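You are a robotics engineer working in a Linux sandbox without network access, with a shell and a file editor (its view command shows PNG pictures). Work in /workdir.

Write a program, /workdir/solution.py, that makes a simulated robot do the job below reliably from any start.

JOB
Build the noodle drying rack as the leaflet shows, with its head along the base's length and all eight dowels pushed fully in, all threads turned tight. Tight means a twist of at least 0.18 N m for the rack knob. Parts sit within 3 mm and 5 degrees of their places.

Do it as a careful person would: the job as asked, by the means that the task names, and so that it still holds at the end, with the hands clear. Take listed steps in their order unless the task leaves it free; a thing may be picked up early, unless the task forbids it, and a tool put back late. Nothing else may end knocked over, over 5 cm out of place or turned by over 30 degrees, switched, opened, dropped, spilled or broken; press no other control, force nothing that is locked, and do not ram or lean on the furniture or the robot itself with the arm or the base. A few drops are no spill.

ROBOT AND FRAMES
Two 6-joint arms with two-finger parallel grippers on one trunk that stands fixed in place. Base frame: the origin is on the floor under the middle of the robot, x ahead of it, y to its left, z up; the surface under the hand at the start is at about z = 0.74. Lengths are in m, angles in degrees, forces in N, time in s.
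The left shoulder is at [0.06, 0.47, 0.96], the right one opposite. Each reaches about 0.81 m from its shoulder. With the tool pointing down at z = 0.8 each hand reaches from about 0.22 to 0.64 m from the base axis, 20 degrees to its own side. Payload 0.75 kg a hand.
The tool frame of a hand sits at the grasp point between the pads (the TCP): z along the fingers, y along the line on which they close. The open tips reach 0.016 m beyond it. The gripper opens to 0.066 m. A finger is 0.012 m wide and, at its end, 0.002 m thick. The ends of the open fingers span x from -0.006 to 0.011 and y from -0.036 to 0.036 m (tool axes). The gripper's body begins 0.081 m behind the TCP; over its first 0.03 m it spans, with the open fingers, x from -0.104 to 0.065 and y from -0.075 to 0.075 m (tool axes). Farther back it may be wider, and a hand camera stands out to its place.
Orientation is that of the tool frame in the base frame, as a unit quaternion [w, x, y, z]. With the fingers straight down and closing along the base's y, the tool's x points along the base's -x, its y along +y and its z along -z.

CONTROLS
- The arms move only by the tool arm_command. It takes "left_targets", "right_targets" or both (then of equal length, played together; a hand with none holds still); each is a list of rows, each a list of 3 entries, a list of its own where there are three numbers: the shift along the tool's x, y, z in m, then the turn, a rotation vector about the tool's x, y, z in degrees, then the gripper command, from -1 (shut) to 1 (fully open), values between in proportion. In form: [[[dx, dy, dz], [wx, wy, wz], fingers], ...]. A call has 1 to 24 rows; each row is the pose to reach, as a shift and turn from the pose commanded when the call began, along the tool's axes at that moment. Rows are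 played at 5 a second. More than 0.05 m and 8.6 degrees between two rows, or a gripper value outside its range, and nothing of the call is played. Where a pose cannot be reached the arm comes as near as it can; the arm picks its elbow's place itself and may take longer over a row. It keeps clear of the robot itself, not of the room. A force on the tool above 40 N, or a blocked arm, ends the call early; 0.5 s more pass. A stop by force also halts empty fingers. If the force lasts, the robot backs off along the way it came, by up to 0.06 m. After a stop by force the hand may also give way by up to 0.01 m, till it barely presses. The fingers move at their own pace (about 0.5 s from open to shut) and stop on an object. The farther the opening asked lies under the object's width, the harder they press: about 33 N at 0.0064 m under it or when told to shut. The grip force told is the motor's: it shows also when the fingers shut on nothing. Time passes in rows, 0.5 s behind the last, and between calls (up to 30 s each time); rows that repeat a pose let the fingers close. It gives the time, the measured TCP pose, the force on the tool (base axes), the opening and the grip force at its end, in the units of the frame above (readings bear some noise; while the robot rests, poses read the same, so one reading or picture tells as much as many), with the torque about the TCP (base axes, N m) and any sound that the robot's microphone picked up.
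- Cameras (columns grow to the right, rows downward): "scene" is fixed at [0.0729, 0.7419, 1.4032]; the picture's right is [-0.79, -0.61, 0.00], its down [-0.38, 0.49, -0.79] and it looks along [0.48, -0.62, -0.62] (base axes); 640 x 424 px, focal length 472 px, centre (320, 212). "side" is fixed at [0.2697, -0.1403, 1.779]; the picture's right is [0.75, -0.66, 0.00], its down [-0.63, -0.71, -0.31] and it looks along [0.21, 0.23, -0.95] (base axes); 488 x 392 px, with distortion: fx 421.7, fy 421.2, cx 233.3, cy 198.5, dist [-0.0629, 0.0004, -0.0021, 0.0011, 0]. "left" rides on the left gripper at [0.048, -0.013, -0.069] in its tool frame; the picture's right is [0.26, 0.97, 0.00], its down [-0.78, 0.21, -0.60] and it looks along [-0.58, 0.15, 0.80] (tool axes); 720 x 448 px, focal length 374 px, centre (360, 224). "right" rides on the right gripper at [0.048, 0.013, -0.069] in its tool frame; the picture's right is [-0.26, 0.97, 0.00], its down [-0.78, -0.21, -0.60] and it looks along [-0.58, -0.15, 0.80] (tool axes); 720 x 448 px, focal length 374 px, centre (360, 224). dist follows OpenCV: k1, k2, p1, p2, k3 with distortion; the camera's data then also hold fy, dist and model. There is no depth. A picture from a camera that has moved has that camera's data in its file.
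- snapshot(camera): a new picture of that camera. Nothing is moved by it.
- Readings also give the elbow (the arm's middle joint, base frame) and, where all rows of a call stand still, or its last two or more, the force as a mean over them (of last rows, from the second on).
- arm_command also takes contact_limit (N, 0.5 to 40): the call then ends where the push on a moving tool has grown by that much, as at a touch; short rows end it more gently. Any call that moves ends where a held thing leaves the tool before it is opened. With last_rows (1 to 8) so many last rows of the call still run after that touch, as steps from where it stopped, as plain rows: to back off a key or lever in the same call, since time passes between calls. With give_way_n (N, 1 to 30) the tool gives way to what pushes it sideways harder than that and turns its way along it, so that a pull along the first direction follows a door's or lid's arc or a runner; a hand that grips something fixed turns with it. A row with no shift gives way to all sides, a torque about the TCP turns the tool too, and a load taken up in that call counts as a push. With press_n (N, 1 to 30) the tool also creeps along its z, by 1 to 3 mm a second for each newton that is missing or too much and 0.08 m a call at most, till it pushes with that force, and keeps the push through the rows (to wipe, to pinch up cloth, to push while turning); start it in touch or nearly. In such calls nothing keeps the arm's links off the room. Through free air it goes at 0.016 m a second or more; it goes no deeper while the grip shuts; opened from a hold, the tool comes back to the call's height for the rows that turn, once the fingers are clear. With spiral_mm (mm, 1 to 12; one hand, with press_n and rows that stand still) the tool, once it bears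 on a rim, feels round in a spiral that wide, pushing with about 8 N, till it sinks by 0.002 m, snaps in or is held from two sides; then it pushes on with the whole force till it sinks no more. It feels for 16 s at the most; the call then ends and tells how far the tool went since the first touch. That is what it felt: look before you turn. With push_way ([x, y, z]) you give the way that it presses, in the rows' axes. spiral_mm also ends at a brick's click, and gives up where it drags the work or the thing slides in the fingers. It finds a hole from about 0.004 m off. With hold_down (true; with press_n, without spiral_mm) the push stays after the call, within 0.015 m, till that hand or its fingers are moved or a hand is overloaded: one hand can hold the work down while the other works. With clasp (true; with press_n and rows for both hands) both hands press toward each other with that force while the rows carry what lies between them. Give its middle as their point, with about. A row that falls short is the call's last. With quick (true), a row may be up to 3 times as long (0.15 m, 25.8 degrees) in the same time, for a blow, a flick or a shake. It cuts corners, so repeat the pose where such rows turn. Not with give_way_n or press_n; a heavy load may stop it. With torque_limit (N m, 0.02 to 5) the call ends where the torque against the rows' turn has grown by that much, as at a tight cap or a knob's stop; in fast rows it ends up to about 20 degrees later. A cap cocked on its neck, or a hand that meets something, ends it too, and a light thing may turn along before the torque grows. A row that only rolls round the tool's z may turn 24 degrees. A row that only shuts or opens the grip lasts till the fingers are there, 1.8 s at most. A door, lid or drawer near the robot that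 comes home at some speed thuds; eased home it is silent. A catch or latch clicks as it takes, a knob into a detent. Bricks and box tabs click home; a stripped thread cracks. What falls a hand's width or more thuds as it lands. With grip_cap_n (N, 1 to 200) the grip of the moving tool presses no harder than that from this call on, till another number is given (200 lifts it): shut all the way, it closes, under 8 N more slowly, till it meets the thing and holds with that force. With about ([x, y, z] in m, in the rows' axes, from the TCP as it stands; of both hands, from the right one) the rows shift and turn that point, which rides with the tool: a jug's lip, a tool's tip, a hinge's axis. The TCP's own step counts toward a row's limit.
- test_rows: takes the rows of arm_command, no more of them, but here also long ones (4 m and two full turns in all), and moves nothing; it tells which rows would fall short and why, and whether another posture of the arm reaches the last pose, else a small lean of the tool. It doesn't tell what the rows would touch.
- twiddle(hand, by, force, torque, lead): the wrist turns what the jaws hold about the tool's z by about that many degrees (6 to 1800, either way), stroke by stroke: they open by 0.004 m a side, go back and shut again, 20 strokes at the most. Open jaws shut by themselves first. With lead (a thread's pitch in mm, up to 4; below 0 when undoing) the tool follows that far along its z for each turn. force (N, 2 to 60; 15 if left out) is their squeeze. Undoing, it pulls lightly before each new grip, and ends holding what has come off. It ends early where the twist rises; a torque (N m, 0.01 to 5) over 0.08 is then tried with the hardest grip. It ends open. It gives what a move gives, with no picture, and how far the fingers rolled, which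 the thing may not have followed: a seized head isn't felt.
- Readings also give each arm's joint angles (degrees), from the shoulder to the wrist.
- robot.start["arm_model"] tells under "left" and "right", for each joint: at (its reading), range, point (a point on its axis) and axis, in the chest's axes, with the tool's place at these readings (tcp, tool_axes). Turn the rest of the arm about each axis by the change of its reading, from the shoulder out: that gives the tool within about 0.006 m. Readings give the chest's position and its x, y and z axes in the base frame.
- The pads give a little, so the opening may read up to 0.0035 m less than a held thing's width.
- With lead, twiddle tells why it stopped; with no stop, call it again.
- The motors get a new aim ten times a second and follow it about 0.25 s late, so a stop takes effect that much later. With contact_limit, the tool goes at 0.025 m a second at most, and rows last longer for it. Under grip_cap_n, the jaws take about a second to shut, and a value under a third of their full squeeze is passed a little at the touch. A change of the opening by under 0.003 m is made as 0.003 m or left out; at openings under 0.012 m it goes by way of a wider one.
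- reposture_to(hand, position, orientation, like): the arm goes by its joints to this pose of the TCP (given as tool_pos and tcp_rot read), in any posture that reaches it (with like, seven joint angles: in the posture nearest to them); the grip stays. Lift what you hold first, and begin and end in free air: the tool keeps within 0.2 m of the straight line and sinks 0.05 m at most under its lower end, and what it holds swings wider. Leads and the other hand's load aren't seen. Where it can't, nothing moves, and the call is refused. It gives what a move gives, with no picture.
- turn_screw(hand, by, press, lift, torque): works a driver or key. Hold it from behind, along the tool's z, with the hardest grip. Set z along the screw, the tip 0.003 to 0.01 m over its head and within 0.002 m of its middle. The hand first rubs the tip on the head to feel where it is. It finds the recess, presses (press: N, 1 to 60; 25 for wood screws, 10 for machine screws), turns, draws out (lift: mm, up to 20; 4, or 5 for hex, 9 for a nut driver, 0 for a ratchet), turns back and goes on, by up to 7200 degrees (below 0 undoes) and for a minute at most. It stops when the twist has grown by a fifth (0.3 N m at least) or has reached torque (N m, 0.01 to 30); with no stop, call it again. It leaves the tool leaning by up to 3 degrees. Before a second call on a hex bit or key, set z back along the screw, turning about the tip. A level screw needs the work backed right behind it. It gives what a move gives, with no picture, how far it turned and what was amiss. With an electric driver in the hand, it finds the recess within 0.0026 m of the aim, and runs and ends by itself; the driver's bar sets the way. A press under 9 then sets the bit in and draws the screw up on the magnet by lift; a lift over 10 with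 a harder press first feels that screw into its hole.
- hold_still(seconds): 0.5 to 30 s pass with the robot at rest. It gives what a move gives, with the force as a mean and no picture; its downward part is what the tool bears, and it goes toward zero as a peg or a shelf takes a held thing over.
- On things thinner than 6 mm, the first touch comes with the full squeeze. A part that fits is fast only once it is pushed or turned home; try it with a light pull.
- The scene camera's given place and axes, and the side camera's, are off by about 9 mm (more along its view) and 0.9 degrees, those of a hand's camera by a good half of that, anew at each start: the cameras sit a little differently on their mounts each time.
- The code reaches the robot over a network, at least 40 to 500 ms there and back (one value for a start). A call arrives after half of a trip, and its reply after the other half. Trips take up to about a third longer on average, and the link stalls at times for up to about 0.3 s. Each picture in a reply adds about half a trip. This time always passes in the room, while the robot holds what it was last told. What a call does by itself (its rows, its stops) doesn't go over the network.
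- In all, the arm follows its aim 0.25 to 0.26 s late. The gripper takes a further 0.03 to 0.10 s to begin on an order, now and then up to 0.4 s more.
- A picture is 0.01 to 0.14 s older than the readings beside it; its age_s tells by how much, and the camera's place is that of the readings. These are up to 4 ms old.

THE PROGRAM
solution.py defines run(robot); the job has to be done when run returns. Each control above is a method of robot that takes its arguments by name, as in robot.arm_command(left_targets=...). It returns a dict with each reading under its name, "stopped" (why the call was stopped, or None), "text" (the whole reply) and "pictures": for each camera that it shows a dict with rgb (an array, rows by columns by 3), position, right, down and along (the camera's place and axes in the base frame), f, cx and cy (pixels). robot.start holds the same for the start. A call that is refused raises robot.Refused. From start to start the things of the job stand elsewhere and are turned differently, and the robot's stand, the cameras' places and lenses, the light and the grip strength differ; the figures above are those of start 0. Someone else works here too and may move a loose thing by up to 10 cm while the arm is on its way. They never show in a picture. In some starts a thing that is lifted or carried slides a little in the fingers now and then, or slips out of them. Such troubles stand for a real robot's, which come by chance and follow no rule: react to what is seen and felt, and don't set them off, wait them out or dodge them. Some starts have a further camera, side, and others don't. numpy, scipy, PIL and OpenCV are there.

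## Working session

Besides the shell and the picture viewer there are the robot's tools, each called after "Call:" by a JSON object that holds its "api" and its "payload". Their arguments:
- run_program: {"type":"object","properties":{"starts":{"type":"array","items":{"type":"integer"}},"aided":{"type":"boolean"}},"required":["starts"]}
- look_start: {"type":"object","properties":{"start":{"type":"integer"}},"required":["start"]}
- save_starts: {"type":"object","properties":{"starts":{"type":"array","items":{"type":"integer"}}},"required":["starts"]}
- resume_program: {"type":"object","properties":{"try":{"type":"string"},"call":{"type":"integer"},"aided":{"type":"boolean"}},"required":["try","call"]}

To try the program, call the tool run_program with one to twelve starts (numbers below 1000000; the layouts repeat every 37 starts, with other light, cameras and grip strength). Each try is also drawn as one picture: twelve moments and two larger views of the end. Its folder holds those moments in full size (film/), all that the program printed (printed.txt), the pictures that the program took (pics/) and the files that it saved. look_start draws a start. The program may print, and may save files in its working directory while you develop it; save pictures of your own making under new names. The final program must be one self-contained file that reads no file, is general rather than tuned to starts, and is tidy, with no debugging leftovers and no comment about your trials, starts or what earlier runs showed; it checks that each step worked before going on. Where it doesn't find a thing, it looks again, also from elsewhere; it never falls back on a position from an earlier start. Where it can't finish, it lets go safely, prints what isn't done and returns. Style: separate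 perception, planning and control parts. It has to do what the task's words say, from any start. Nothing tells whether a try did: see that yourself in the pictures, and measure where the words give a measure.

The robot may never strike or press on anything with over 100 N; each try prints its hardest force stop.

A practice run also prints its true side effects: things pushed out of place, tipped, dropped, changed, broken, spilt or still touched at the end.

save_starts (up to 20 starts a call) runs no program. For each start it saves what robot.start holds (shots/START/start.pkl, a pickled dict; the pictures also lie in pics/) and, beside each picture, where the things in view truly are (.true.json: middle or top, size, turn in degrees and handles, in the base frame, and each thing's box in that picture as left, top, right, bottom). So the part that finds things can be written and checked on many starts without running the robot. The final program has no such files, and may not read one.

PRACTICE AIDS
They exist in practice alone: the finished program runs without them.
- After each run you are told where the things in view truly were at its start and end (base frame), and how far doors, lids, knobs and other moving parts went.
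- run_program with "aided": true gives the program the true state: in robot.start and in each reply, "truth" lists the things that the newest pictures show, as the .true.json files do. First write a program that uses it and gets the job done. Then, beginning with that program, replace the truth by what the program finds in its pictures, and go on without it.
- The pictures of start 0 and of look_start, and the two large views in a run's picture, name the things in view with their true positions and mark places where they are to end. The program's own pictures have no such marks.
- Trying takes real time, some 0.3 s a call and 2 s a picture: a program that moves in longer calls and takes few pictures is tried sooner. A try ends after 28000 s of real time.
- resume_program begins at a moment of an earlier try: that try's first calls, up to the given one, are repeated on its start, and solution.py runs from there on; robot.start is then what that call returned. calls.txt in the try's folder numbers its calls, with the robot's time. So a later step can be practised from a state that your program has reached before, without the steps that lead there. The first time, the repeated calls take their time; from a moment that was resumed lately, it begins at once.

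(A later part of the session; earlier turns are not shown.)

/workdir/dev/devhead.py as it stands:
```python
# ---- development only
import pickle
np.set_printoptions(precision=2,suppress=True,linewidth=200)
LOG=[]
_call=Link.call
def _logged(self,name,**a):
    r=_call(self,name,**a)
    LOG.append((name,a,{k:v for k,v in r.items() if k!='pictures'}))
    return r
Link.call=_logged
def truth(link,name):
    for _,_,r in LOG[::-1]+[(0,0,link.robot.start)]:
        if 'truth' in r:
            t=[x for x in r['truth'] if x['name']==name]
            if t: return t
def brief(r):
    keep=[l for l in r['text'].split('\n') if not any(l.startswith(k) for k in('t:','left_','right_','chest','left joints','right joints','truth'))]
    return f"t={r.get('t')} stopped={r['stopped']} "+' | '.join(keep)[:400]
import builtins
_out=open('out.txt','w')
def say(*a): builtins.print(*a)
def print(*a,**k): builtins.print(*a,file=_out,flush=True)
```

```bash
cd /workdir/dev; ls -la . src; wc -l src/*.py; cat b.sh; cat cfg.txt; ls ../runs | tail -5
```

```text
.:
total 236
drwxr-xr-x 4 agent agent  4096 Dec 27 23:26 .
drwxr-xr-x 8 agent agent  4096 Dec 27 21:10 ..
-rw-r--r-- 1 agent agent    61 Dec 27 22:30 b.sh
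-rw-r--r-- 1 agent agent    21 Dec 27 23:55 cfg.txt
-rw-r--r-- 1 agent agent   832 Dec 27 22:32 devhead.py
-rw-r--r-- 1 agent agent  1574 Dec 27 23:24 dl.py
-rw-r--r-- 1 agent agent  1635 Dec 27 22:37 dv.py
-rw-r--r-- 1 agent agent  1341 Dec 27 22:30 e1.py
-rw-r--r-- 1 agent agent   374 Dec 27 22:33 e2.py
-rw-r--r-- 1 agent agent  5432 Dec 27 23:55 e3.py
-rw-r--r-- 1 agent agent 91418 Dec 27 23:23 layouts.pkl
-rw-r--r-- 1 agent agent 17803 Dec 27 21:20 lib0.py
-rw-r--r-- 1 agent agent   608 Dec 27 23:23 mk.py
-rw-r--r-- 1 agent agent   333 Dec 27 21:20 models0.py
-rw-r--r-- 1 agent agent   933 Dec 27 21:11 mont.py
-rw-r--r-- 1 agent agent  2211 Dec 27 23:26 off.py
drwxr-xr-x 3 agent agent  4096 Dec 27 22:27 old
drwxr-xr-x 2 agent agent  4096 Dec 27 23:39 src
-rw-r--r-- 1 agent agent   636 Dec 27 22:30 t1.py
-rw-r--r-- 1 agent agent   178 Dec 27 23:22 t10.py
-rw-r--r-- 1 agent agent  2516 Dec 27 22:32 t2.py
-rw-r--r-- 1 agent agent   983 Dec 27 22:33 t3.py
-rw-r--r-- 1 agent agent   949 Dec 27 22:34 t4.py
-rw-r--r-- 1 agent agent   245 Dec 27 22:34 t5.py
-rw-r--r-- 1 agent agent   591 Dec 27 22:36 t6.py
-rw-r--r-- 1 agent agent  2343 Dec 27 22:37 t7.py
-rw-r--r-- 1 agent agent   292 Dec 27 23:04 t8.py
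-rw-r--r-- 1 agent agent   703 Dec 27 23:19 t9.py
-rw-r--r-- 1 agent agent 12032 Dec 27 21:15 vis0.py
-rw-r--r-- 1 agent agent   415 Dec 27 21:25 x0.pkl

src:
total 116
drwxr-xr-x 2 agent agent  4096 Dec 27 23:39 .
drwxr-xr-x 4 agent agent  4096 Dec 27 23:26 ..
-rw-r--r-- 1 agent agent  3924 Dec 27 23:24 a_geometry.py
-rw-r--r-- 1 agent agent 14672 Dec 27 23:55 b_models.py
-rw-r--r-- 1 agent agent 13931 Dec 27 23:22 c_vision.py
-rw-r--r-- 1 agent agent 10265 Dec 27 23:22 d_survey.py
-rw-r--r-- 1 agent agent 25447 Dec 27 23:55 e_planning.py
-rw-r--r-- 1 agent agent 10194 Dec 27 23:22 f_control.py
-rw-r--r-- 1 agent agent 16460 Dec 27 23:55 g_job.py
  139 src/a_geometry.py
  318 src/b_models.py
  261 src/c_vision.py
  193 src/d_survey.py
  495 src/e_planning.py
  240 src/f_control.py
  371 src/g_job.py
 2017 total
cd /workdir/dev; cat src/*.py devhead.py $1 > ../solution.py
dict(last=7,press=1)
022_start8
023_start2
024_start2
025_start0
026_start0
```

```bash
cd /workdir/dev; cat src/a_geometry.py src/b_models.py
```

```text
"""Builds the noodle drying rack: post into base, head onto post, knob, eight dowels.

Lengths are in metres and angles in degrees; a pose is a 4 x 4 matrix in the robot's base frame.
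The parts of the program: geometry, models, perception, planning, control and the job itself.
"""
from collections import namedtuple
from contextlib import suppress
from copy import copy
from itertools import product

import cv2
import numpy as np
from scipy.optimize import least_squares
from scipy.sparse.csgraph import dijkstra
from scipy.spatial import ConvexHull
from scipy.spatial.transform import Rotation

# ================================================================================ geometry

EX, EY, EZ = np.eye(3)
TABLE_Z = 0.74


class Trouble(Exception):
    """A step did not work out."""


class NoPlan(Trouble):
    """The arms cannot do what is asked with the things as they lie."""


def norm(v):
    return np.linalg.norm(v, axis=-1)


def unit(v):
    v = np.asarray(v, float)
    return v / np.maximum(norm(v), 1e-12)[..., None]


def dot(a, b):
    return (a * b).sum(-1)


def wrap(angle, period=360.0):
    return (angle + period / 2) % period - period / 2


def grid(*axes):
    """All combinations of the values, one flat array for each axis."""
    return [a.ravel() for a in np.meshgrid(*axes, indexing='ij')]


def rot(vector):
    return Rotation.from_rotvec(np.array(vector, float), degrees=True).as_matrix()


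def rotvec(matrix):
    return Rotation.from_matrix(np.array(matrix)).as_rotvec(degrees=True)


def spin(axis, degrees):
    """Rotation matrices about a coordinate axis (0, 1 or 2)."""
    c, s = np.cos(np.radians(degrees)), np.sin(np.radians(degrees))
    i, j = (axis + 1) % 3, (axis + 2) % 3
    R = np.zeros(np.shape(c) + (3, 3))
    R[..., axis, axis] = 1
    R[..., i, i], R[..., i, j], R[..., j, i], R[..., j, j] = c, -s, s, c
    return R


def pose(R=np.eye(3), p=(0, 0, 0)):
    R, p = np.asarray(R, float), np.asarray(p, float)
    T = np.zeros(np.broadcast_shapes(R.shape[:-2], p.shape[:-1]) + (4, 4))
    T[..., :3, :3], T[..., :3, 3], T[..., 3, 3] = R, p, 1
    return T


inv = np.linalg.inv


def apply(T, points):
    points = np.asarray(points, float)
    if points.ndim == 1:
        return T[..., :3, :3] @ points + T[..., :3, 3]
    return points @ np.swapaxes(T[..., :3, :3], -1, -2) + T[..., None, :3, 3]


def shifted(T, by):
    return pose(T[..., :3, :3], T[..., :3, 3] + by)


def backed(tool, by):
    """A tool pose drawn back along the fingers."""
    return shifted(tool, -by * tool[..., :3, 2])


def nudged(T, x):
    """T shifted by x[:3] and turned about its own origin by x[3:], in its parent's axes."""
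    return pose(rot(x[..., 3:]) @ T[..., :3, :3], T[..., :3, 3] + x[..., :3])


def difference(T, T0):
    """The x for which nudged(T0, x) is T."""
    turn = rotvec(T[..., :3, :3] @ np.swapaxes(T0[..., :3, :3], -1, -2))
    return np.concatenate([T[..., :3, 3] - T0[..., :3, 3], turn], -1)


def turns(axis, degrees):
    return pose(spin(axis, np.array(degrees, float)))


def nearest_turn(T, alike, reference):
    """Of the poses that look the same as T, the one that is turned most nearly like the reference."""
    return (T @ alike)[norm(difference(T @ alike, reference)[:, 3:]).argmin()]


def level(x, y, z, yaw):
    return pose(spin(2, yaw), np.stack(np.broadcast_arrays(x, y, z), -1))


def bearing(v):
    return np.degrees(np.arctan2(v[..., 1], v[..., 0]))


def yaw_of(T):
    return bearing(T[..., :3, 0])


def angle_between(a, b):
    return np.degrees(np.arccos(np.clip(dot(unit(a), unit(b)), -1, 1)))


def hand_axes(heading, tilt, lean=0.0):
    """Tool axes with the camera facing `heading`, the fingers raised by `tilt` from straight
    down toward that heading, and the whole leant about the level line of the heading."""
    return spin(2, heading) @ spin(0, lean) @ spin(1, -np.asarray(tilt)) @ np.diag([-1.0, 1.0, -1.0])


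# ================================================================================ models

PINE, WALNUT, RED, DARK, OTHER = range(5)
CORNER, TUBE, MOUTH = range(3)
SIGNS = np.array(list(product((-1, 1), repeat=3)))


def ring(axis, count):
    """Unit vectors around a coordinate axis."""
    return spin(np.abs(axis).argmax(), np.arange(count) * 360 / count) @ np.roll(np.abs(axis), 1)


class Shape:
    """A rigid thing: convex solids, and sample points on the edges that a camera can find.
    An edge sample holds its place, its direction, the normals of its two faces, the radius of
    its rounding, its kind and its material."""

    def __init__(self, name, spacing=0.004, tolerance=0.0005):
        self.name, self.spacing, self.tolerance = name, spacing, tolerance
        self.solids, self.boxes, self.edges = [], [], np.zeros((0, 15))

    def solid(self, corners, material):
        corners = np.asarray(corners, float)
        self.solids.append((np.unique(ConvexHull(corners).equations.round(7), axis=0), material))
        self.boxes.append((corners.min(0), corners.max(0)))
        return self

    def add_edges(self, points, *fields):
        fields = [np.broadcast_to(field, points.shape) for field in fields]
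        self.edges = np.vstack([self.edges, np.hstack([points] + fields)])

    def line(self, a, b, *fields):
        count = max(3, int(norm(b - a) / self.spacing))
        self.add_edges(a + np.outer((np.arange(count) + 0.5) / count, b - a), unit(b - a), *fields)

    def box(self, centre, size, material, rounding=0.0, hidden=()):
        """`hidden` lists the faces whose edges are left out."""
        centre, half = np.array(centre, float), np.array(size) / 2
        for k, a, b in product(range(3), (-1, 1), (-1, 1)):
            along, n1, n2 = np.roll(np.eye(3), -k, 0) * [[1], [a], [b]]
            if all(max(n1 @ face, n2 @ face) < 0.5 for face in hidden):
                middle, reach = centre + (n1 + n2) * (half - rounding), along * (half - 0.0015)
                self.line(middle - reach, middle + reach, n1, n2, (rounding, CORNER, material))
        return self.solid(centre + SIGNS * half, material)

    def rod(self, centre, axis, length, radius, material, rounding=0.0, hidden=()):
        ends = [np.array(centre) + side * axis * length / 2 for side in (-1, 1)]
        if material != OTHER:
            self.line(ends[0] + axis * rounding, ends[1] - axis * rounding, axis, axis, (radius, TUBE, material))
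            for end, out in zip(ends, (-axis, axis)):
                if all(out @ face < 0.5 for face in hidden):
                    N = ring(axis, int(12 + 1500 * radius))
                    self.add_edges(end - out * rounding + N * (radius - rounding), np.cross(axis, N), out, N,
                                   (rounding, CORNER, material))
        return self.solid(np.vstack([end + radius * ring(axis, 12) for end in ends]), material)

    def bore(self, centre, axis, radius, material):
        N = ring(axis, 16)
        self.add_edges(centre + N * radius, np.cross(axis, N), axis, -N, (0, MOUTH, material))
        return self

    def mortise(self, centre, axis, side, material):
        for n in ring(axis, 4):
            middle, reach = centre + n * side / 2, np.cross(axis, n) * (side / 2 - 0.001)
            self.line(middle - reach, middle + reach, axis, -n, (0, MOUTH, material))
        return self

    def cast(self, origin, rays):
        """How far each ray runs till it meets the shape, and the material that it meets."""
        nearest, met = np.full(len(rays), np.inf), np.full(len(rays), -1)
        for planes, material in self.solids:
            slope = rays @ planes[:, :3].T
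            t = -(planes[:, :3] @ origin + planes[:, 3]) / np.where(slope == 0, 1e-12, slope)
            enter, leave = np.where(slope < 0, t, -np.inf).max(1), np.where(slope < 0, np.inf, t).min(1)
            hit = (0 < enter) & (enter < np.minimum(leave, nearest))
            nearest[hit], met[hit] = enter[hit], material
        return nearest, met

    def corners(self):
        return np.vstack([np.where(SIGNS > 0, high, low) for low, high in self.boxes])

    def balls(self):
        """Small spheres (x, y, z, radius) that fill the shape."""
        out = []
        for low, high in self.boxes:
            radius = (high - low).min() / 2
            axes = [np.linspace(a + radius, b - radius, int(np.ceil((b - a - 2 * radius) / 0.02 - 0.01)) + 1)
                    for a, b in zip(low, high)]
            out.append(np.column_stack(grid(*axes, [radius * 1.15])))
        return np.vstack(out)


# Each part has its origin in its middle and its length along x; as it lies on the table, z is up.
HOLES_ALONG_HEAD = (0.088, 0.036, -0.036, -0.088)
HEAD_HALF_WIDTH, HOLE_DEPTH = 0.026, 0.024
DOWEL_HALF, DOWEL_RADIUS = 0.08, 0.006
DOWELS_ON_REST = pose(p=[(0, y, 0.013) for y in (-0.057, -0.019, 0.019, 0.057)])

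BASE = Shape('base').box((0, 0, 0.0016), (0.2, 0.16, 0.0308), PINE).mortise(0.017 * EZ, EZ, 0.0228, PINE)
POST = Shape('post', 0.003).box((-0.0085, 0, 0), (0.165, 0.03, 0.03), PINE, 0.001)
POST.box((-0.104, 0, 0), (0.026, 0.022, 0.022), PINE, 0.001, [EX])
POST.box((0.0885, 0, 0), (0.029, 0.018, 0.018), PINE, 0.001, [-EX])
POST.rod((0.11, 0, 0), EX, 0.014, 0.0025, OTHER)
HEAD = Shape('head').box((0, 0, 0), (0.212, 0.052, 0.03), WALNUT)
for face in (-1, 1):
    HEAD.mortise(face * 0.015 * EZ, face * EZ, 0.0184, WALNUT)
    for along in HOLES_ALONG_HEAD:
        HEAD.bore(along * EX + face * HEAD_HALF_WIDTH * EY, face * EY, 0.0061, WALNUT)
KNOB = Shape('knob', 0.002, 0.0013).rod((0, 0, 0.003), EZ, 0.02, 0.0175, RED, 0.002)
KNOB.rod((0, 0, -0.0115), EZ, 0.003, 0.016, RED)
DOWEL = Shape('dowel').rod((0, 0, 0), EX, 2 * DOWEL_HALF, DOWEL_RADIUS, PINE, 0.001)
REST = Shape('dowel rest').box((0, 0, -0.008), (0.12, 0.152, 0.006), WALNUT)
for face in (-1, 1):
    REST.box((face * 0.054, 0, 0.0035), (0.012, 0.152, 0.017), WALNUT, hidden=[-EZ])
LEAFLET = Shape('leaflet')
for height in np.arange(0, 0.265, 0.038):
    LEAFLET.solid(np.array([(0.5 * height, -0.21, height), (0.2, 0.21, height + 0.038)])[
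        (SIGNS > 0) * 1, range(3)], OTHER)

MIDDLE_HEIGHT = {BASE: 0.017, POST: 0.015, HEAD: 0.015, KNOB: 0.013, DOWEL: 0.006, REST: 0.011, LEAFLET: 0.0}
POST_ON_BASE = pose(spin(1, -90), (0, 0, 0.108))
HEAD_ON_POST = pose(spin(1, 90), (0.089, 0, 0))
KNOB_ON_HEAD = pose(p=(0, 0, 0.033))
THREAD_TRAVEL = 0.005
QUARTER_ROLLS, HALF_TURNS = turns(0, (0, 90, 180, 270)), turns(2, (0, 180))
ALL_TURNS, SMALL_ROLLS = turns(2, np.arange(0, 360, 20)), turns(0, (0, -9, 9, -18, 18, -27, 27))

FULL_GAP = 0.066
CAMERA_MOUNT = {'left': pose(rot([-31.161, -23.981, 72.430]), [0.0479, -0.0127, -0.0693]),
                'right': pose(rot([-25.673, -33.408, 100.795]), [0.0479, 0.0127, -0.0693])}


def finger_corners(gap, back):
    """The corners of both fingers' sections, so far back from the tips."""
    xs = (0.0088 + 0.204 * back, -0.001 - 0.363 * back)
    ys = (gap / 2, gap / 2 + 0.002 + 0.428 * back)
    return np.array([[(x, side * y, 0.016 - back) for x in xs for y in ys] for side in (-1, 1)])


def hand_shape(gap):
    """What a hand hides from a camera."""
    hand = Shape('hand').solid((-0.02, 0, -0.14) + SIGNS * (0.085, 0.075, 0.055), DARK)
    for corners in np.hstack([finger_corners(gap, 0), finger_corners(gap, 0.097)]):
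        hand.solid(corners, DARK)
    return hand


def hand_balls(gap, side):
    """Spheres (x, y, z, radius) that cover a hand."""
    balls = [(0, 0, z, 0.04) for z in (-0.19, -0.16, -0.125)]
    balls += [(0, y, -0.102, 0.025) for y in (-0.058, -0.028, 0.028, 0.058)]
    balls += [(-0.045, 0, -0.115, 0.028), (-0.082, 0, -0.105, 0.03),
              (0.053, CAMERA_MOUNT[side][1, 3], -0.079, 0.025)]
    for back in (0.001, 0.009, 0.019, 0.031, 0.045, 0.062, 0.08):
        for corners in finger_corners(gap, back)[:, :3]:
            inward = unit(corners.mean(0) - corners)
            radius = 0.001 + 0.09 * back
            balls += [(*centre, radius) for centre in corners + inward * radius]
    return np.array(balls)


class Grip:
    """How a part may be gripped: its width between the pads, the opening for the approach and the
    turns that leave it the same. Each hold is given by the place along the part, the hand's
    heading and tilt, how far the tips reach past the part's axis, and a cost."""

    def __init__(self, width, opening, alike, holds):
        along, heading, tilt, past, self.costs = np.transpose(holds)
        R = hand_axes(heading, tilt)
        pads = (0.003, 0, 0.016) - np.outer(past, EZ)
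        self.holds = pose(R, np.outer(along, EX) - (R @ pads[..., None])[..., 0])
        self.width, self.opening, self.alike = width, opening, alike


GRIPS = {
    POST: Grip(0.03, 0.046, QUARTER_ROLLS, [
        (along, heading, tilt, 0.0105, 5 * along + heading / 180 + abs(tilt) / 75)
        for along, heading, tilt in product((0.005, 0.03), (0, 180), (0, -15, 15))]),
    HEAD: Grip(0.052, FULL_GAP, HALF_TURNS, [
        (0, 0, tilt, 0.01, (tilt - 15) ** 2 / 1500) for tilt in (-15, 0, 10, 20, 28)]),
    KNOB: Grip(0.035, 0.052, ALL_TURNS, [(0, 0, tilt, 0.007, tilt ** 2 / 3000) for tilt in (0, 15, 30, 38)]),
    DOWEL: Grip(0.012, 0.028, (HALF_TURNS[:, None] @ SMALL_ROLLS).reshape(-1, 4, 4), [
        (0.008, 0, 35, 0.0105, 0), (0.008, 0, 27, 0.0105, 0.5), (0.008, 0, 25, 0.0025, 1.5)])}
POST_AS_HANDLE = Grip(0.03, 0.056, QUARTER_ROLLS, [(-0.045, 0, -26, 0.0105, 0), (-0.03, 0, -18, 0.0105, 2)])


class Thing:
    """A shape at a pose; while an arm holds it, it rides with that arm's tool."""

    def __init__(self, shape, T):
        self.shape, self.name = shape, shape.name
        self.holder, self.local = None, T

    @property
    def T(self):
        return self.local if self.holder is None else self.holder.tool() @ self.local

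    @T.setter
    def T(self, T):
        self.local = T if self.holder is None else inv(self.holder.tool()) @ T

    def hand_over(self, holder):
        T = self.T
        self.holder = holder
        self.T = T



class Seat:
    """Where a part belongs on its parent. In the parent's frame: the part's pose, and the way it
    goes in. `depth` is how far it goes in; `alike` are the turns that fit just as well;
    `sides` are the arms that may fit it."""

    def __init__(self, name, shape, parent, local, way, depth, alike, stand_off, sides=('left', 'right')):
        self.name, self.shape, self.parent, self.local, self.local_way = name, shape, parent, local, way
        self.depth, self.alike, self.hover, self.sides = depth, alike, depth + stand_off, sides
        self.part = None

    @property
    def way(self):
        return self.parent.T[:3, :3] @ self.local_way

    def place(self, short=0.0):
        """The part's pose when it is so far short of home."""
        return self.parent.T @ shifted(self.local, -short * self.local_way)

    def leading_end(self, short=0.0):
        """Where the end of the part that goes in first is then."""
        length = (self.shape.corners() @ self.local[:3, :3].T @ self.local_way).max()
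        return self.place(short - length)[:3, 3]

    def offset(self, T):
        """How far a pose is short of home, and how far off the way in."""
        d = self.place()[:3, 3] - T[:3, 3]
        return d @ self.way, norm(d - (d @ self.way) * self.way)


def post_seat(base):
    return Seat('the post into the base', POST, base, POST_ON_BASE, -EZ, 0.026, QUARTER_ROLLS, 0.02)


def head_seat(post):
    return Seat('the head onto the post', HEAD, post, HEAD_ON_POST, -EX, 0.029, HALF_TURNS, 0.03)


def knob_seat(head):
    return Seat('the knob onto the stud', KNOB, head, KNOB_ON_HEAD, -EZ, 0.007, ALL_TURNS, 0.015)


def dowel_seat(head, face, along):
    middle = (along, face * (HEAD_HALF_WIDTH - HOLE_DEPTH + DOWEL_HALF), 0)
    side = 'left' if face > 0 else 'right'
    return Seat(f'dowel {HOLES_ALONG_HEAD.index(along) + 1} into the {side} side', DOWEL, head,
                pose(spin(2, -90 * face), middle), -face * EY, HOLE_DEPTH, SMALL_ROLLS, 0.022, [side])


class World:
    """The arms and the things as last seen. Till all are found, the arms keep out of the space
    where they may be."""
    COUNTS = {BASE: 1, LEAFLET: 1, REST: 2, HEAD: 1, POST: 1, KNOB: 1, DOWEL: 8}
    LOW_THINGS, LEAFLET_ZONE = ((0.2, -1, 0), (1, 1, 0.8)), ((0.6, -0.4, 0), (1, 0.4, 1.02))

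    def __init__(self, arms):
        self.arms, self.things, self.fitted, self.lost = arms, [], [], []

    def missing(self, shape):
        return self.COUNTS[shape] - sum(thing not in self.lost for thing in self.all(shape))

    def keep_out(self):
        return [self.LOW_THINGS] * any(map(self.missing, self.COUNTS)) + [self.LEAFLET_ZONE] * self.missing(LEAFLET)

    def other(self, arm):
        return self.arms[1 - self.arms.index(arm)]

    def all(self, *shapes):
        return [thing for thing in self.things if thing.shape in shapes]

    def one(self, shape):
        return self.all(shape)[0]

    def loose(self, *shapes):
        return [thing for thing in self.all(*shapes) if thing not in self.fitted]

    def held(self, arm):
        return next((thing for thing in self.things if thing.holder is arm), None)

    def imagined(self, without=(), extra=()):
        world = copy(self)
        world.things = [thing for thing in self.things if thing not in without] + list(extra)
        world.keep_out = self.keep_out
        return world

    def scenery(self, without=()):
        return [(thing.shape, thing.T) for thing in self.things if thing not in (*without, *self.lost)]

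    def move(self, thing, T):
        """Gives a thing a new pose; the rack's parts go together."""
        change = T @ inv(thing.T)
        for part in self.fitted if thing in self.fitted else [thing]:
            part.T = change @ part.T

    def lose(self, thing):
        """Notes that a thing is no longer where it was."""
        if thing.holder:
            thing.hand_over(None)
            thing.T = level(*thing.T[:2, 3], TABLE_Z + MIDDLE_HEIGHT[thing.shape], yaw_of(thing.T))
        self.lost += self.fitted if thing in self.fitted else [thing]

    def place(self, shape, T):
        """Notes that a thing of this shape has been found."""
        lost = [thing for thing in self.all(shape) if thing in self.lost]
        if not lost:
            self.things.append(Thing(shape, T))
            return
        thing = min(lost, key=lambda thing: norm(thing.T[:3, 3] - T[:3, 3]))
        self.move(thing, nearest_turn(T, HALF_TURNS, thing.T) if shape is BASE else T)
        self.lost = [other for other in self.lost if other not in (self.fitted if thing in self.fitted else [thing])]
```

```bash
cd /workdir/dev; cat src/c_vision.py src/d_survey.py
```

```text
# ================================================================================ perception

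TABLE, WOOD = 4, 5
OUTLINE, CREASE, SHADOWED = range(3)


def soft(x):
    """A smooth step from 0 to 1."""
    return 0.5 + 0.5 * np.tanh(x / 2)


def materials(rgb):
    """How much each colour looks like PINE, WALNUT, RED, DARK, TABLE and any WOOD."""
    L = np.log(rgb + 8)
    warm, yellow, bright = L[..., 0] - L[..., 1], L[..., 1] - L[..., 2], rgb.max(-1)
    table = soft((0.15 * yellow - 0.053 - warm) / 0.015) * soft((yellow - 0.1) / 0.02) * soft((bright - 36) / 4)
    red = soft((warm - yellow - 0.25) / 0.04)
    wood = soft((warm - 0.165) / 0.015) * soft((yellow - 0.2) / 0.02) * (1 - red)
    pine = soft((yellow - warm - 0.08) / 0.03)
    dark = soft((55 - bright) / 5) * soft((0.15 - warm) / 0.02) * (1 - table)
    return np.stack([wood * pine, wood * (1 - pine), red, dark, table, wood], -1)


class Camera:
    """A hand's camera. Its colour cast is evened out by the green of the table."""

    def __init__(self, arm):
        self.arm, self.casts = arm, []

    def view(self):
        picture = self.arm.picture()
        sample = np.log(cv2.blur(picture['rgb'].astype(np.float32), (5, 5))[::4, ::4].reshape(-1, 3) + 8)
        green = sample[(sample[:, 0] < sample[:, 1] - 0.03) & (sample[:, 2] < sample[:, 1] - 0.11)
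                       & (sample[:, 1] > 4.2)]
        if len(green) > 0.08 * len(sample):
            self.casts.append(np.median(green - green[:, 1:2], 0) - (-0.125, 0, -0.22))
        return View(self.arm, picture, np.median(self.casts or [np.zeros(3)], 0))


class View:
    """A picture, with the camera's pose as the arm's calibration gives it."""

    def __init__(self, arm, picture, cast):
        self.rgb = np.maximum((picture['rgb'] + 8.0) * np.exp(-cast) - 8, 0).astype(np.float32)
        self.f, self.centre = picture['f'], np.array([picture['cx'], picture['cy']]) - 0.5
        self.size = np.array(self.rgb.shape[1::-1])
        self.arm, self.motors, self.hand = arm, arm.motors(), hand_shape(arm.gap())
        self.looks = materials(cv2.GaussianBlur(self.rgb, (0, 0), 0.8)).astype(np.float32)
        self.relocate()

    def relocate(self):
        self.T = self.arm.kin.forward(self.motors + self.arm.offsets) @ self.arm.mount

    def own_hand(self):
        return [(self.hand, self.T @ inv(self.arm.mount))]

    def project(self, points):
        local = (points - self.T[:3, 3]) @ self.T[:3, :3]
        return self.centre + self.f * local[..., :2] / np.maximum(local[..., 2:], 1e-3)

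    def rays(self, uv):
        return np.c_[(uv - self.centre) / self.f, np.ones(len(uv))] @ self.T[:3, :3].T

    def within(self, uv, border=3):
        return ((uv > border) & (uv < self.size - 1 - border)).all(-1)

    def sample(self, uv, image=None):
        uv = uv.astype(np.float32)
        return cv2.remap(self.rgb if image is None else image, uv[..., 0], uv[..., 1], cv2.INTER_LINEAR,
                         borderMode=cv2.BORDER_REPLICATE)

    def material_map(self, material, blur):
        return cv2.GaussianBlur(np.ascontiguousarray(self.looks[..., material]), (0, 0), blur)

    def unhidden(self, scene):
        """A mask of the pixels in which neither the hand nor the scene's things show."""
        columns, rows = self.size // 8
        uv = np.column_stack(grid(np.arange(rows), np.arange(columns))[::-1]) * 8 + 3.5
        free = np.isinf(cast([*scene, *self.own_hand()], self.T[:3, 3], self.rays(uv))[0])
        return cv2.resize(free.reshape(rows, columns).astype(np.float32), tuple(self.size)) ** 3

    def shows(self, points, scene=()):
        """Which points lie in the picture with nothing in front of them."""
        eye = self.T[:3, 3]
        return (self.within(self.project(points)) & ((points - eye) @ self.T[:3, 2] > 0.02)
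                & (cast([*scene, *self.own_hand()], eye, unit(points - eye))[0] > norm(points - eye) - 0.004))


def cast(scene, origin, rays):
    """How far each ray runs till it meets one of the (shape, pose) pairs, and the material met."""
    nearest, met = np.full(len(rays), np.inf), np.full(len(rays), -1)
    for shape, T in scene:
        t, material = shape.cast((origin - T[:3, 3]) @ T[:3, :3], rays @ T[:3, :3])
        nearer = t < nearest
        nearest[nearer], met[nearer] = t[nearer], material[nearer]
    return nearest, met


def visible_edges(view, shape, T, scene, border=3):
    """The edge points that the view should show: their places, their outward normals in the
    picture, what kind of edge each makes there, their material and the material beyond."""
    E, eye = shape.edges, view.T[:3, 3]
    E = np.vstack([E, E[E[:, 13] == TUBE] * np.r_[np.ones(12), -1, 1, 1]])
    points, (along, n1, n2) = apply(T, E[:, :3]), (E[:, i:i + 3] @ T[:3, :3].T for i in (3, 6, 9))
    rounding, kind, material = E[:, 12], E[:, 13], E[:, 14].astype(int)
    back = unit(eye - points)
    facing1, facing2 = dot(n1, back), dot(n2, back)
    outward = unit(np.cross(along, back))
    outward *= np.select([kind == TUBE, kind == MOUTH], [np.sign(rounding), np.sign(dot(outward, n2))],
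                         np.sign(dot(outward, n1 + n2) + 1e-9))[:, None]
    crease = (kind == CORNER) & (facing1 > 0.12) & (facing2 > 0.12)
    points = points + np.abs(rounding)[:, None] * np.where(crease[:, None], unit(n1 + n2), outward)
    shown = crease | (kind == TUBE) | np.where(kind == MOUTH, facing1 > 0.25, facing1 * facing2 < 0)
    uv, depth = view.project(points), (points - eye) @ view.T[:3, 2]
    shown &= view.within(uv, border) & (depth > 0.02) & (np.abs(dot(along, back)) < 0.985)
    points, uv, depth = points[shown], uv[shown], depth[shown]
    normals = unit(view.project(points + 1e-4 * along[shown]) - uv)[:, ::-1] * (-1, 1)
    normals *= np.sign(dot(normals, view.project(points + 1e-4 * outward[shown]) - uv))[:, None]
    scene = scene + view.own_hand()
    inner = cast(scene, eye, view.rays(uv - 2 * normals))
    outer = cast(scene, eye, view.rays(uv + 2.5 * normals))
    material, kind = material[shown], kind[shown]
    free = (inner[0] > depth - 0.012) & (outer[0] > depth - 0.012) & (inner[1] == material)
    mode = np.select([kind == MOUTH, crease[shown] | (outer[1] == material)], [SHADOWED, CREASE], OUTLINE)
    return points[free], normals[free], mode[free], material[free], outer[1][free]


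def find_edges(view, uv, normals, mode, material, beyond, reach):
    """How far along its normal the best matching edge lies from each point, and how sure that is."""
    rows, tangents = np.arange(len(uv)), normals[:, None, ::-1] * (-1, 1)

    def profiles(steps):
        return sum(view.sample(uv[:, None] + steps[..., None] * normals[:, None] + side * tangents)
                   for side in (-1.5, 0, 1.5)) / 3

    def inner(values):
        return (values[:, 1:-7] + values[:, 2:-6]) / 2

    def outer(values):
        return (values[:, 6:-2] + values[:, 7:-1]) / 2

    step = max(1.0, reach / 12)
    steps = np.arange(-np.ceil(reach / step) - 4, np.ceil(reach / step) + 5) * step
    colours = profiles(steps[None])
    looks, L = materials(colours), np.log(colours + 8)
    own = looks[rows, :, np.where((material == RED) | np.isin(beyond, (PINE, WALNUT)) & (mode == OUTLINE),
                                  material, WOOD)]
    change = L[:, 5:-3] - L[:, 3:-5]
    strength = np.sqrt(change.mean(-1) ** 2 + 6 * (change[..., 0] - change[..., 1]) ** 2
                       + 2 * (change[..., 1] - change[..., 2]) ** 2)
    darker = inner(L.mean(-1)) - outer(L.mean(-1))
    unhidden = 1 - outer(looks[..., DARK]) * (beyond != DARK)[:, None]
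    score = strength / (strength + 0.12) * np.choose(mode[:, None], [
        np.clip(inner(own) - outer(own), 0, 1) * unhidden,
        inner(own) * outer(own) * np.clip(np.abs(darker) / 0.15, 0, 1) * (reach <= 4),
        inner(own) * np.clip(darker / 0.25, 0, 1) * (change.mean(-1) < 0)])
    best = (score * np.exp(-0.5 * (steps[4:-4] / reach) ** 2)).argmax(1)
    fine = steps[4:-4][best, None] + np.arange(-8, 9) * step / 2
    colours = profiles(fine)
    slope = dot(colours[:, 2:] - colours[:, :-2], unit(colours[:, 12:15].mean(1) - colours[:, 2:5].mean(1))[:, None])
    peak = slope[:, 4:-4].argmax(1) + 4
    weights = np.clip(slope - slope[rows, peak, None] / 2, 1e-6, None) * (np.abs(np.arange(15) - peak[:, None]) <= 3)
    return dot(weights, fine[:, 1:-1]) / weights.sum(1), score[rows, best]


def doubt(metres, degrees, axes=np.eye(3)):
    """A covariance for nudges of a pose, from standard deviations along and about some axes."""
    R = np.kron(np.eye(2), axes)
    return R @ np.diag(np.r_[np.broadcast_to(metres, 3), np.broadcast_to(degrees, 3)] ** 2) @ R.T


class Body:
    """A thing's pose while it is being fitted: what was expected and what the pictures say."""

    def __init__(self, shape, expected, covariance, first_guess=None):
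        self.shape, self.expected, self.information = shape, expected, inv(covariance)
        self.T, self.covariance = expected if first_guess is None else first_guess, covariance
        self.matched = self.shown = 0

    def confirmed(self, least=12, share=0.55):
        return self.matched >= max(least, share * self.shown)


def fit(views, bodies, scenery=(), reaches=(12, 12, 6, 4, 3, 3)):
    """Moves the bodies till their edges lie on those in the pictures. The first view is the
    reference; the others may give a little, as two arms never quite agree."""
    givers = [Body(None, view.T, doubt(0.002, 0.3) * (1 if i else 1e-6)) for i, view in enumerate(views)]
    unknowns = givers + list(bodies)
    for reach in reaches:
        scene = [(body.shape, body.T) for body in bodies] + list(scenery)
        matches = []
        for (i, view), (j, body) in product(enumerate(views), enumerate(bodies, len(views))):
            points, normals, mode, *kinds = visible_edges(view, body.shape, body.T, scene)
            if len(points):
                uv = view.project(points)
                offset, sureness = find_edges(view, uv, normals, mode, *kinds, reach)
                weight = np.clip((sureness - 0.15) / 0.4, 0, 1) * np.where(mode == CREASE, 0.3, 1)
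                matches.append((i, j, apply(inv(body.T), points), uv + normals * offset[:, None], normals,
                                weight, mode != CREASE))
        for scale in np.maximum(reach / np.arange(3, 7), 0.7):
            H, g = np.zeros((len(unknowns), 6, len(unknowns), 6)), np.zeros((len(unknowns), 6))
            for i, unknown in enumerate(unknowns):
                H[i, :, i] = unknown.information
                g[i] = unknown.information @ difference(unknown.expected, unknown.T)
                unknown.matched = unknown.shown = 0
            for i, j, local, found, normals, weight, telling in matches:
                view, body = views[i], unknowns[j]
                points = apply(body.T, local)
                seen = apply(inv(view.T), points)
                miss = dot(found - view.project(points), normals)
                push = (np.c_[normals, -dot(normals, seen[:, :2]) / seen[:, 2]] * view.f / seen[:, 2:]) @ view.T[:3, :3].T
                J = {k: sign * np.c_[push, np.radians(np.cross(points - T[:3, 3], push))]
                     for k, sign, T in ((i, -1, view.T), (j, 1, body.T))}
                tolerance = np.maximum(1.5, body.shape.tolerance * view.f / seen[:, 2])
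                spread = np.maximum(scale, tolerance / 2)
                robust = weight / (1 + (miss / spread) ** 2) ** 2 / (2 * spread) ** 2
                for a in J:
                    g[a] += J[a].T @ (robust * miss)
                    for b in J:
                        H[a, :, b] += (J[a].T * robust) @ J[b]
                body.matched += (telling & (weight > 0.2) & (np.abs(miss) < tolerance)).sum()
                body.shown += telling.sum()
            covariance = inv(H.reshape(g.size, g.size))
            for i, (unknown, x) in enumerate(zip(unknowns, (covariance @ g.ravel()).reshape(-1, 6))):
                unknown.T, unknown.covariance = nudged(unknown.T, x), covariance[6 * i:6 * i + 6, 6 * i:6 * i + 6]
            for view, giver in zip(views, givers):
                view.T = giver.T
    for view, giver in zip(views, givers):
        view.T = giver.expected
    return bodies


def agreement(bodies):
    return sum(2 * body.matched - body.shown for body in bodies)


def search(views, shape, expected, covariance, scenery=()):
    """A rough pose, within the given doubt, at which the shape's outline suits the pictures."""
    random = np.random.default_rng(0)
    mean, spread, information = np.zeros(6), covariance, inv(covariance)
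    for blur in (10, 7, 5, 3.5, 2.5, 2):
        T = nudged(expected, mean)
        tries = random.multivariate_normal(mean, spread, 1200, method='eigh')
        poses = nudged(expected, tries)
        score = -0.15 * dot(tries @ information, tries)
        for view in views:
            points, normals, mode, material, beyond = visible_edges(view, shape, T, [(shape, T), *scenery], -60)
            for look, chosen in ((material[:1], (material == RED) | np.isin(beyond, (PINE, WALNUT))),
                                 ([WOOD], (material != RED) & ~np.isin(beyond, (PINE, WALNUT)))):
                k = np.flatnonzero(chosen & (mode == OUTLINE))[::1 + len(points) // 100]
                if len(k):
                    uv = view.project(apply(poses, apply(inv(T), points[k])))
                    image = view.material_map(look[0], blur / 2)
                    beside = view.sample(uv + blur * normals[k], image + 0.7 * view.material_map(DARK, blur / 2))
                    step = view.sample(uv - blur * normals[k], image) - beside
                    score += (np.maximum(step, 0) * view.within(uv)).sum(1)
        elite = tries[np.argsort(-score)[:25]]
        mean, spread = elite[:8].mean(0), 1.5 * np.cov(elite.T) + 0.002 * covariance
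    return nudged(expected, mean)


CELL = 0.004
MAP_X, MAP_Y = np.arange(0.2, 0.95, CELL), np.arange(-0.68, 0.68, CELL)
PROBE_HEIGHTS = {BASE: (0.005, 0.032), POST: (0.005, 0.025), HEAD: (0.003, 0.028), KNOB: (0.004, 0.02),
                 DOWEL: (0.004, 0.008), REST: (0.002, 0.006), LEAFLET: (0.002, 0.006)}
MISTAKABLE = {POST: pose(spin(2, (0, 180)), [(0, 0, 0), (-0.017, 0, 0)]), REST: turns(2, (0, 90)),
              BASE: turns(2, (0, 90))}


def ground_plan(views, shape, scenery):
    """For each cell of the table: 1 where the shape's material stands, -1 where the table is bare."""
    total, weights = 0, 0.3
    cells = np.column_stack(grid(MAP_X, MAP_Y, [TABLE_Z])).reshape(len(MAP_X), -1, 3)
    for view in views:
        paper = 1 - view.looks[..., [TABLE, DARK, WOOD, RED]].sum(-1)
        material = {KNOB: view.looks[..., RED], LEAFLET: paper}.get(shape, view.looks[..., WOOD])
        maps = cv2.copyMakeBorder(np.dstack([material, view.looks[..., TABLE], view.unhidden(scenery)]),
                                  1, 1, 1, 1, cv2.BORDER_CONSTANT)
        filled, bare, seen = np.moveaxis([view.sample(view.project(cells + height * EZ) + 1, maps)
                                          for height in PROBE_HEIGHTS[shape]], -1, 0)
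        away = cells - view.T[:3, 3]
        weight = seen.min(0) * (away[..., 2] / dot(away, away)) ** 2
        total, weights = total + weight * (filled.min(0) - bare.max(0)), weights + weight
    return (total / weights).astype(np.float32)


def footprint_template(shape, yaw):
    """Weights that add up what lies under a shape's footprint and take off what lies around it."""
    half = max(norm(corner[:2]) for box in shape.boxes for corner in box) + 0.02
    steps = np.arange(-int(half / CELL), int(half / CELL) + 1) * CELL
    points = (np.column_stack(grid(steps, steps, [0])) @ spin(2, yaw))[:, :2]
    outside = np.min([np.maximum(low[:2] - points, points - high[:2]).max(1) for low, high in shape.boxes], 0)
    inner, outer = np.clip(-outside / CELL + 0.3, 0, 1), (outside > 0.003) & (outside < 0.016)
    return (inner / inner.sum() - outer / outer.sum()).reshape(len(steps), -1).astype(np.float32) / 2


def likely_poses(views, shape, scenery=(), count=3, least=0.45):
    """The best places for a shape on the table, each with its score."""
    plan = ground_plan(views, shape, scenery)
    yaws = {KNOB: [0], LEAFLET: np.arange(-40, 41, 4), POST: np.arange(0, 360, 4)}.get(shape, np.arange(0, 180, 4))
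    scores = np.array([cv2.filter2D(plan, -1, footprint_template(shape, yaw), borderType=cv2.BORDER_CONSTANT)
                       for yaw in yaws])
    best, turn, found = scores.max(0), scores.argmax(0), []
    while len(found) < count and best.max() > least:
        i, j = np.unravel_index(best.argmax(), best.shape)
        found.append((best[i, j], level(MAP_X[i], MAP_Y[j], TABLE_Z + MIDDLE_HEIGHT[shape], yaws[turn[i, j]])))
        best[np.hypot(*np.meshgrid(MAP_Y - MAP_Y[j], MAP_X - MAP_X[i])) < (0.025 if shape is DOWEL else 0.07)] = -1
    return found


def lying_doubt(metres, degrees):
    return doubt((metres, metres, 0.0015), (0.4, 0.4, degrees))


def fit_lying(views, shape, T, scenery):
    """Fits a shape that lies on the table near a pose; a rest is fitted with its dowels."""
    body = Body(shape, T, lying_doubt(0.008, 0.01 if shape is KNOB else 5))
    bodies = [body] + [Body(DOWEL, T @ place, doubt((0.008, 0.008, 0.0015), (0.01, 0.4, 5), T[:3, :3]))
                       for place in DOWELS_ON_REST if shape is REST]
    return fit(views, bodies, scenery, reaches=(12, 8, 6, 4, 3, 3))


def best_views(views, T, scenery, count=4):
    """The views that show the most of what lies around a pose, from near by."""
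    points = T[:3, 3] + SIGNS * (0.05, 0.05, 0) + 0.02 * EZ
    worth = np.array([view.shows(points, scenery).mean() / norm(view.T[:3, 3] - T[:3, 3]) ** 2 for view in views])
    return [views[i] for i in np.argsort(-worth)[:count] if worth[i] > 0]


def identify(views, shape, scenery, count):
    """Up to `count` things of a shape that lie on the table; each is a list of fitted bodies."""
    found = []
    for _, T in likely_poses(views, shape, scenery, count + 2):
        nearest = best_views(views, T, scenery)
        fits = [fit_lying(nearest, shape, T @ turn, scenery) for turn in MISTAKABLE.get(shape, [np.eye(4)])]
        bodies = max(fits, key=agreement)
        if bodies[0].confirmed() and len(found) < count:
            found.append(bodies)
    return found


class Sighting:
    """A thing's pose as one picture shows it, for calibration."""

    def __init__(self, view, thing, scenery, metres, degrees):
        swing = np.eye(6)
        swing[:3, 3:] = np.radians(np.cross(np.eye(3), thing.T[:3, 3] - view.T[:3, 3])).T
        spread = swing @ doubt(metres, degrees) @ swing.T
        body = Body(thing.shape, thing.T, swing @ doubt(0.015, 3) @ swing.T)
        if metres > 0.002:
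            body.T = search([view], thing.shape, thing.T, spread, scenery)
        fit([view], [body], scenery, reaches=(12, 6, 4, 3, 3) if metres > 0.002 else (4, 3, 3))
        self.view, self.thing, self.good = view, thing, body.confirmed(40, 0.7)
        self.seen = inv(view.T) @ body.T
        self.whiten = inv(np.linalg.cholesky(body.covariance + swing @ doubt(0.0003, 0.07) @ swing.T))


def calibrate(arms, sightings):
    """Finds the joints' offsets, the cameras' mounts and the poses of the sighted things that
    make all sightings agree. Returns how far each sighting is off, in standard deviations."""
    things = list(dict.fromkeys(sighting.thing for sighting in sightings))
    starts = np.array([thing.T for thing in things])
    by_arm = np.array([arms.index(sighting.view.arm) for sighting in sightings])
    of_thing = [things.index(sighting.thing) for sighting in sightings]
    motors, seen, whiten = (np.array(values) for values in zip(*[
        (sighting.view.motors, sighting.seen, sighting.whiten) for sighting in sightings]))
    scales = np.r_[np.tile([2.5] * 6 + [0.004] * 3 + [0.35] * 3, len(arms)), np.tile([0.05, 0.05, 10], len(things))]

    def unpack(x):
        of_arms, of_things = np.split(x * scales, [12 * len(arms)])
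        nudges = np.insert(of_things.reshape(-1, 3), [2, 2, 2], 0, 1)
        return [(y[:6], nudged(CAMERA_MOUNT[arm.side], y[6:]))
                for arm, y in zip(arms, of_arms.reshape(-1, 12))], nudged(starts, nudges)

    def misses(x):
        models, poses = unpack(x)
        cameras = np.array([arm.kin.forward(motors + offsets) @ mount for arm, (offsets, mount) in zip(arms, models)])
        off = difference(cameras[by_arm, range(len(seen))] @ seen, poses[of_thing])
        return (whiten @ off[..., None])[..., 0]

    x, weights = np.zeros(len(scales)), np.full(len(seen), 0.3)
    for tolerance in (20, 10, 5, 4, 4):
        x = least_squares(lambda x: np.r_[(misses(x) * weights[:, None]).ravel(), x], x, method='lm', max_nfev=600).x
        weights = 1 / (1 + (norm(misses(x)) / tolerance) ** 2)
    models, poses = unpack(x)
    for arm, (offsets, mount) in zip(arms, models):
        arm.offsets, arm.mount = offsets, mount
    for thing, T in zip(things, poses):
        thing.T = T
    return norm(misses(x))



def calibrate_on(world, views, things, metres, degrees):
    """Calibrates the arms on the things that the views show. Tells whether they all agree."""
    sightings = [Sighting(view, thing, world.scenery([thing]), metres, degrees) for view, thing in product(views, things)
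                 if view.shows(thing.T[None, :3, 3])[0] and norm(view.T[:3, 3] - thing.T[:3, 3]) < 0.6]
    sightings = [sighting for sighting in sightings if sighting.good]
    if not sightings:
        return False
    agreeing = [sighting.view.arm for sighting, off in zip(sightings, calibrate(world.arms, sightings)) if off < 6]
    for view in views:
        view.relocate()
    return len(agreeing) > 0.7 * len(sightings) and min(map(agreeing.count, world.arms)) >= 4


def levelled(T, height):
    return level(*T[:2, 3], TABLE_Z + height, yaw_of(T))


def find_missing(world, views):
    """Looks in the views for the things that the world lacks."""
    for shape in world.COUNTS:
        if world.missing(shape) and shape is LEAFLET:
            for _, T in likely_poses(views, LEAFLET, world.scenery(), 1, 0.25):
                world.place(LEAFLET, T)
        elif world.missing(shape):
            for body, *dowels in identify(views, shape, world.scenery(), world.missing(shape)):
                world.place(shape, levelled(body.T, MIDDLE_HEIGHT[shape]))
                for dowel in dowels:
                    if dowel.confirmed() and world.missing(DOWEL):
                        world.place(DOWEL, levelled(dowel.T, MIDDLE_HEIGHT[REST] + DOWELS_ON_REST[0, 2, 3]))


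def company(world, thing):
    """A thing, and what lies or stands so near it that they are best looked at together."""
    if thing in world.fitted:
        return [thing] + [part for part in world.fitted if part is not thing]
    for rest in world.all(REST):
        on_it = [dowel for dowel in world.loose(DOWEL) if norm(dowel.T[:3, 3] - rest.T[:3, 3]) < 0.075]
        if thing in on_it:
            return [thing, rest] + [dowel for dowel in on_it if dowel is not thing]
    return [thing]


def expected_body(thing):
    """A thing with the doubt that it is subject to, in a hand or at rest."""
    if thing.holder:
        covariance = doubt((0.004, 0.001, 0.004), (1, 4, 1), thing.holder.tool()[:3, :3])
    else:
        covariance = doubt((0.005, 0.005, 0.003), (1, 1, 3))
    return Body(thing.shape, thing.T, covariance)


def measure(world, views, things, hands=()):
    """Fits things in close views, once from where they are expected and once after a rough search
    for the first two. Gives the bodies that suit the pictures better."""
    scenery = world.scenery(things) + list(hands)
    direct, searched = ([expected_body(thing) for thing in things] for _ in range(2))
    for body in searched[:2]:
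        others = [(other.shape, other.T) for other in searched if other is not body]
        body.T = search(views, body.shape, body.T, 2 * body.covariance, scenery + others)
    return max((fit(views, bodies, scenery, (20, 12, 8, 6, 4, 3, 3)) for bodies in (direct, searched)), key=agreement)
```

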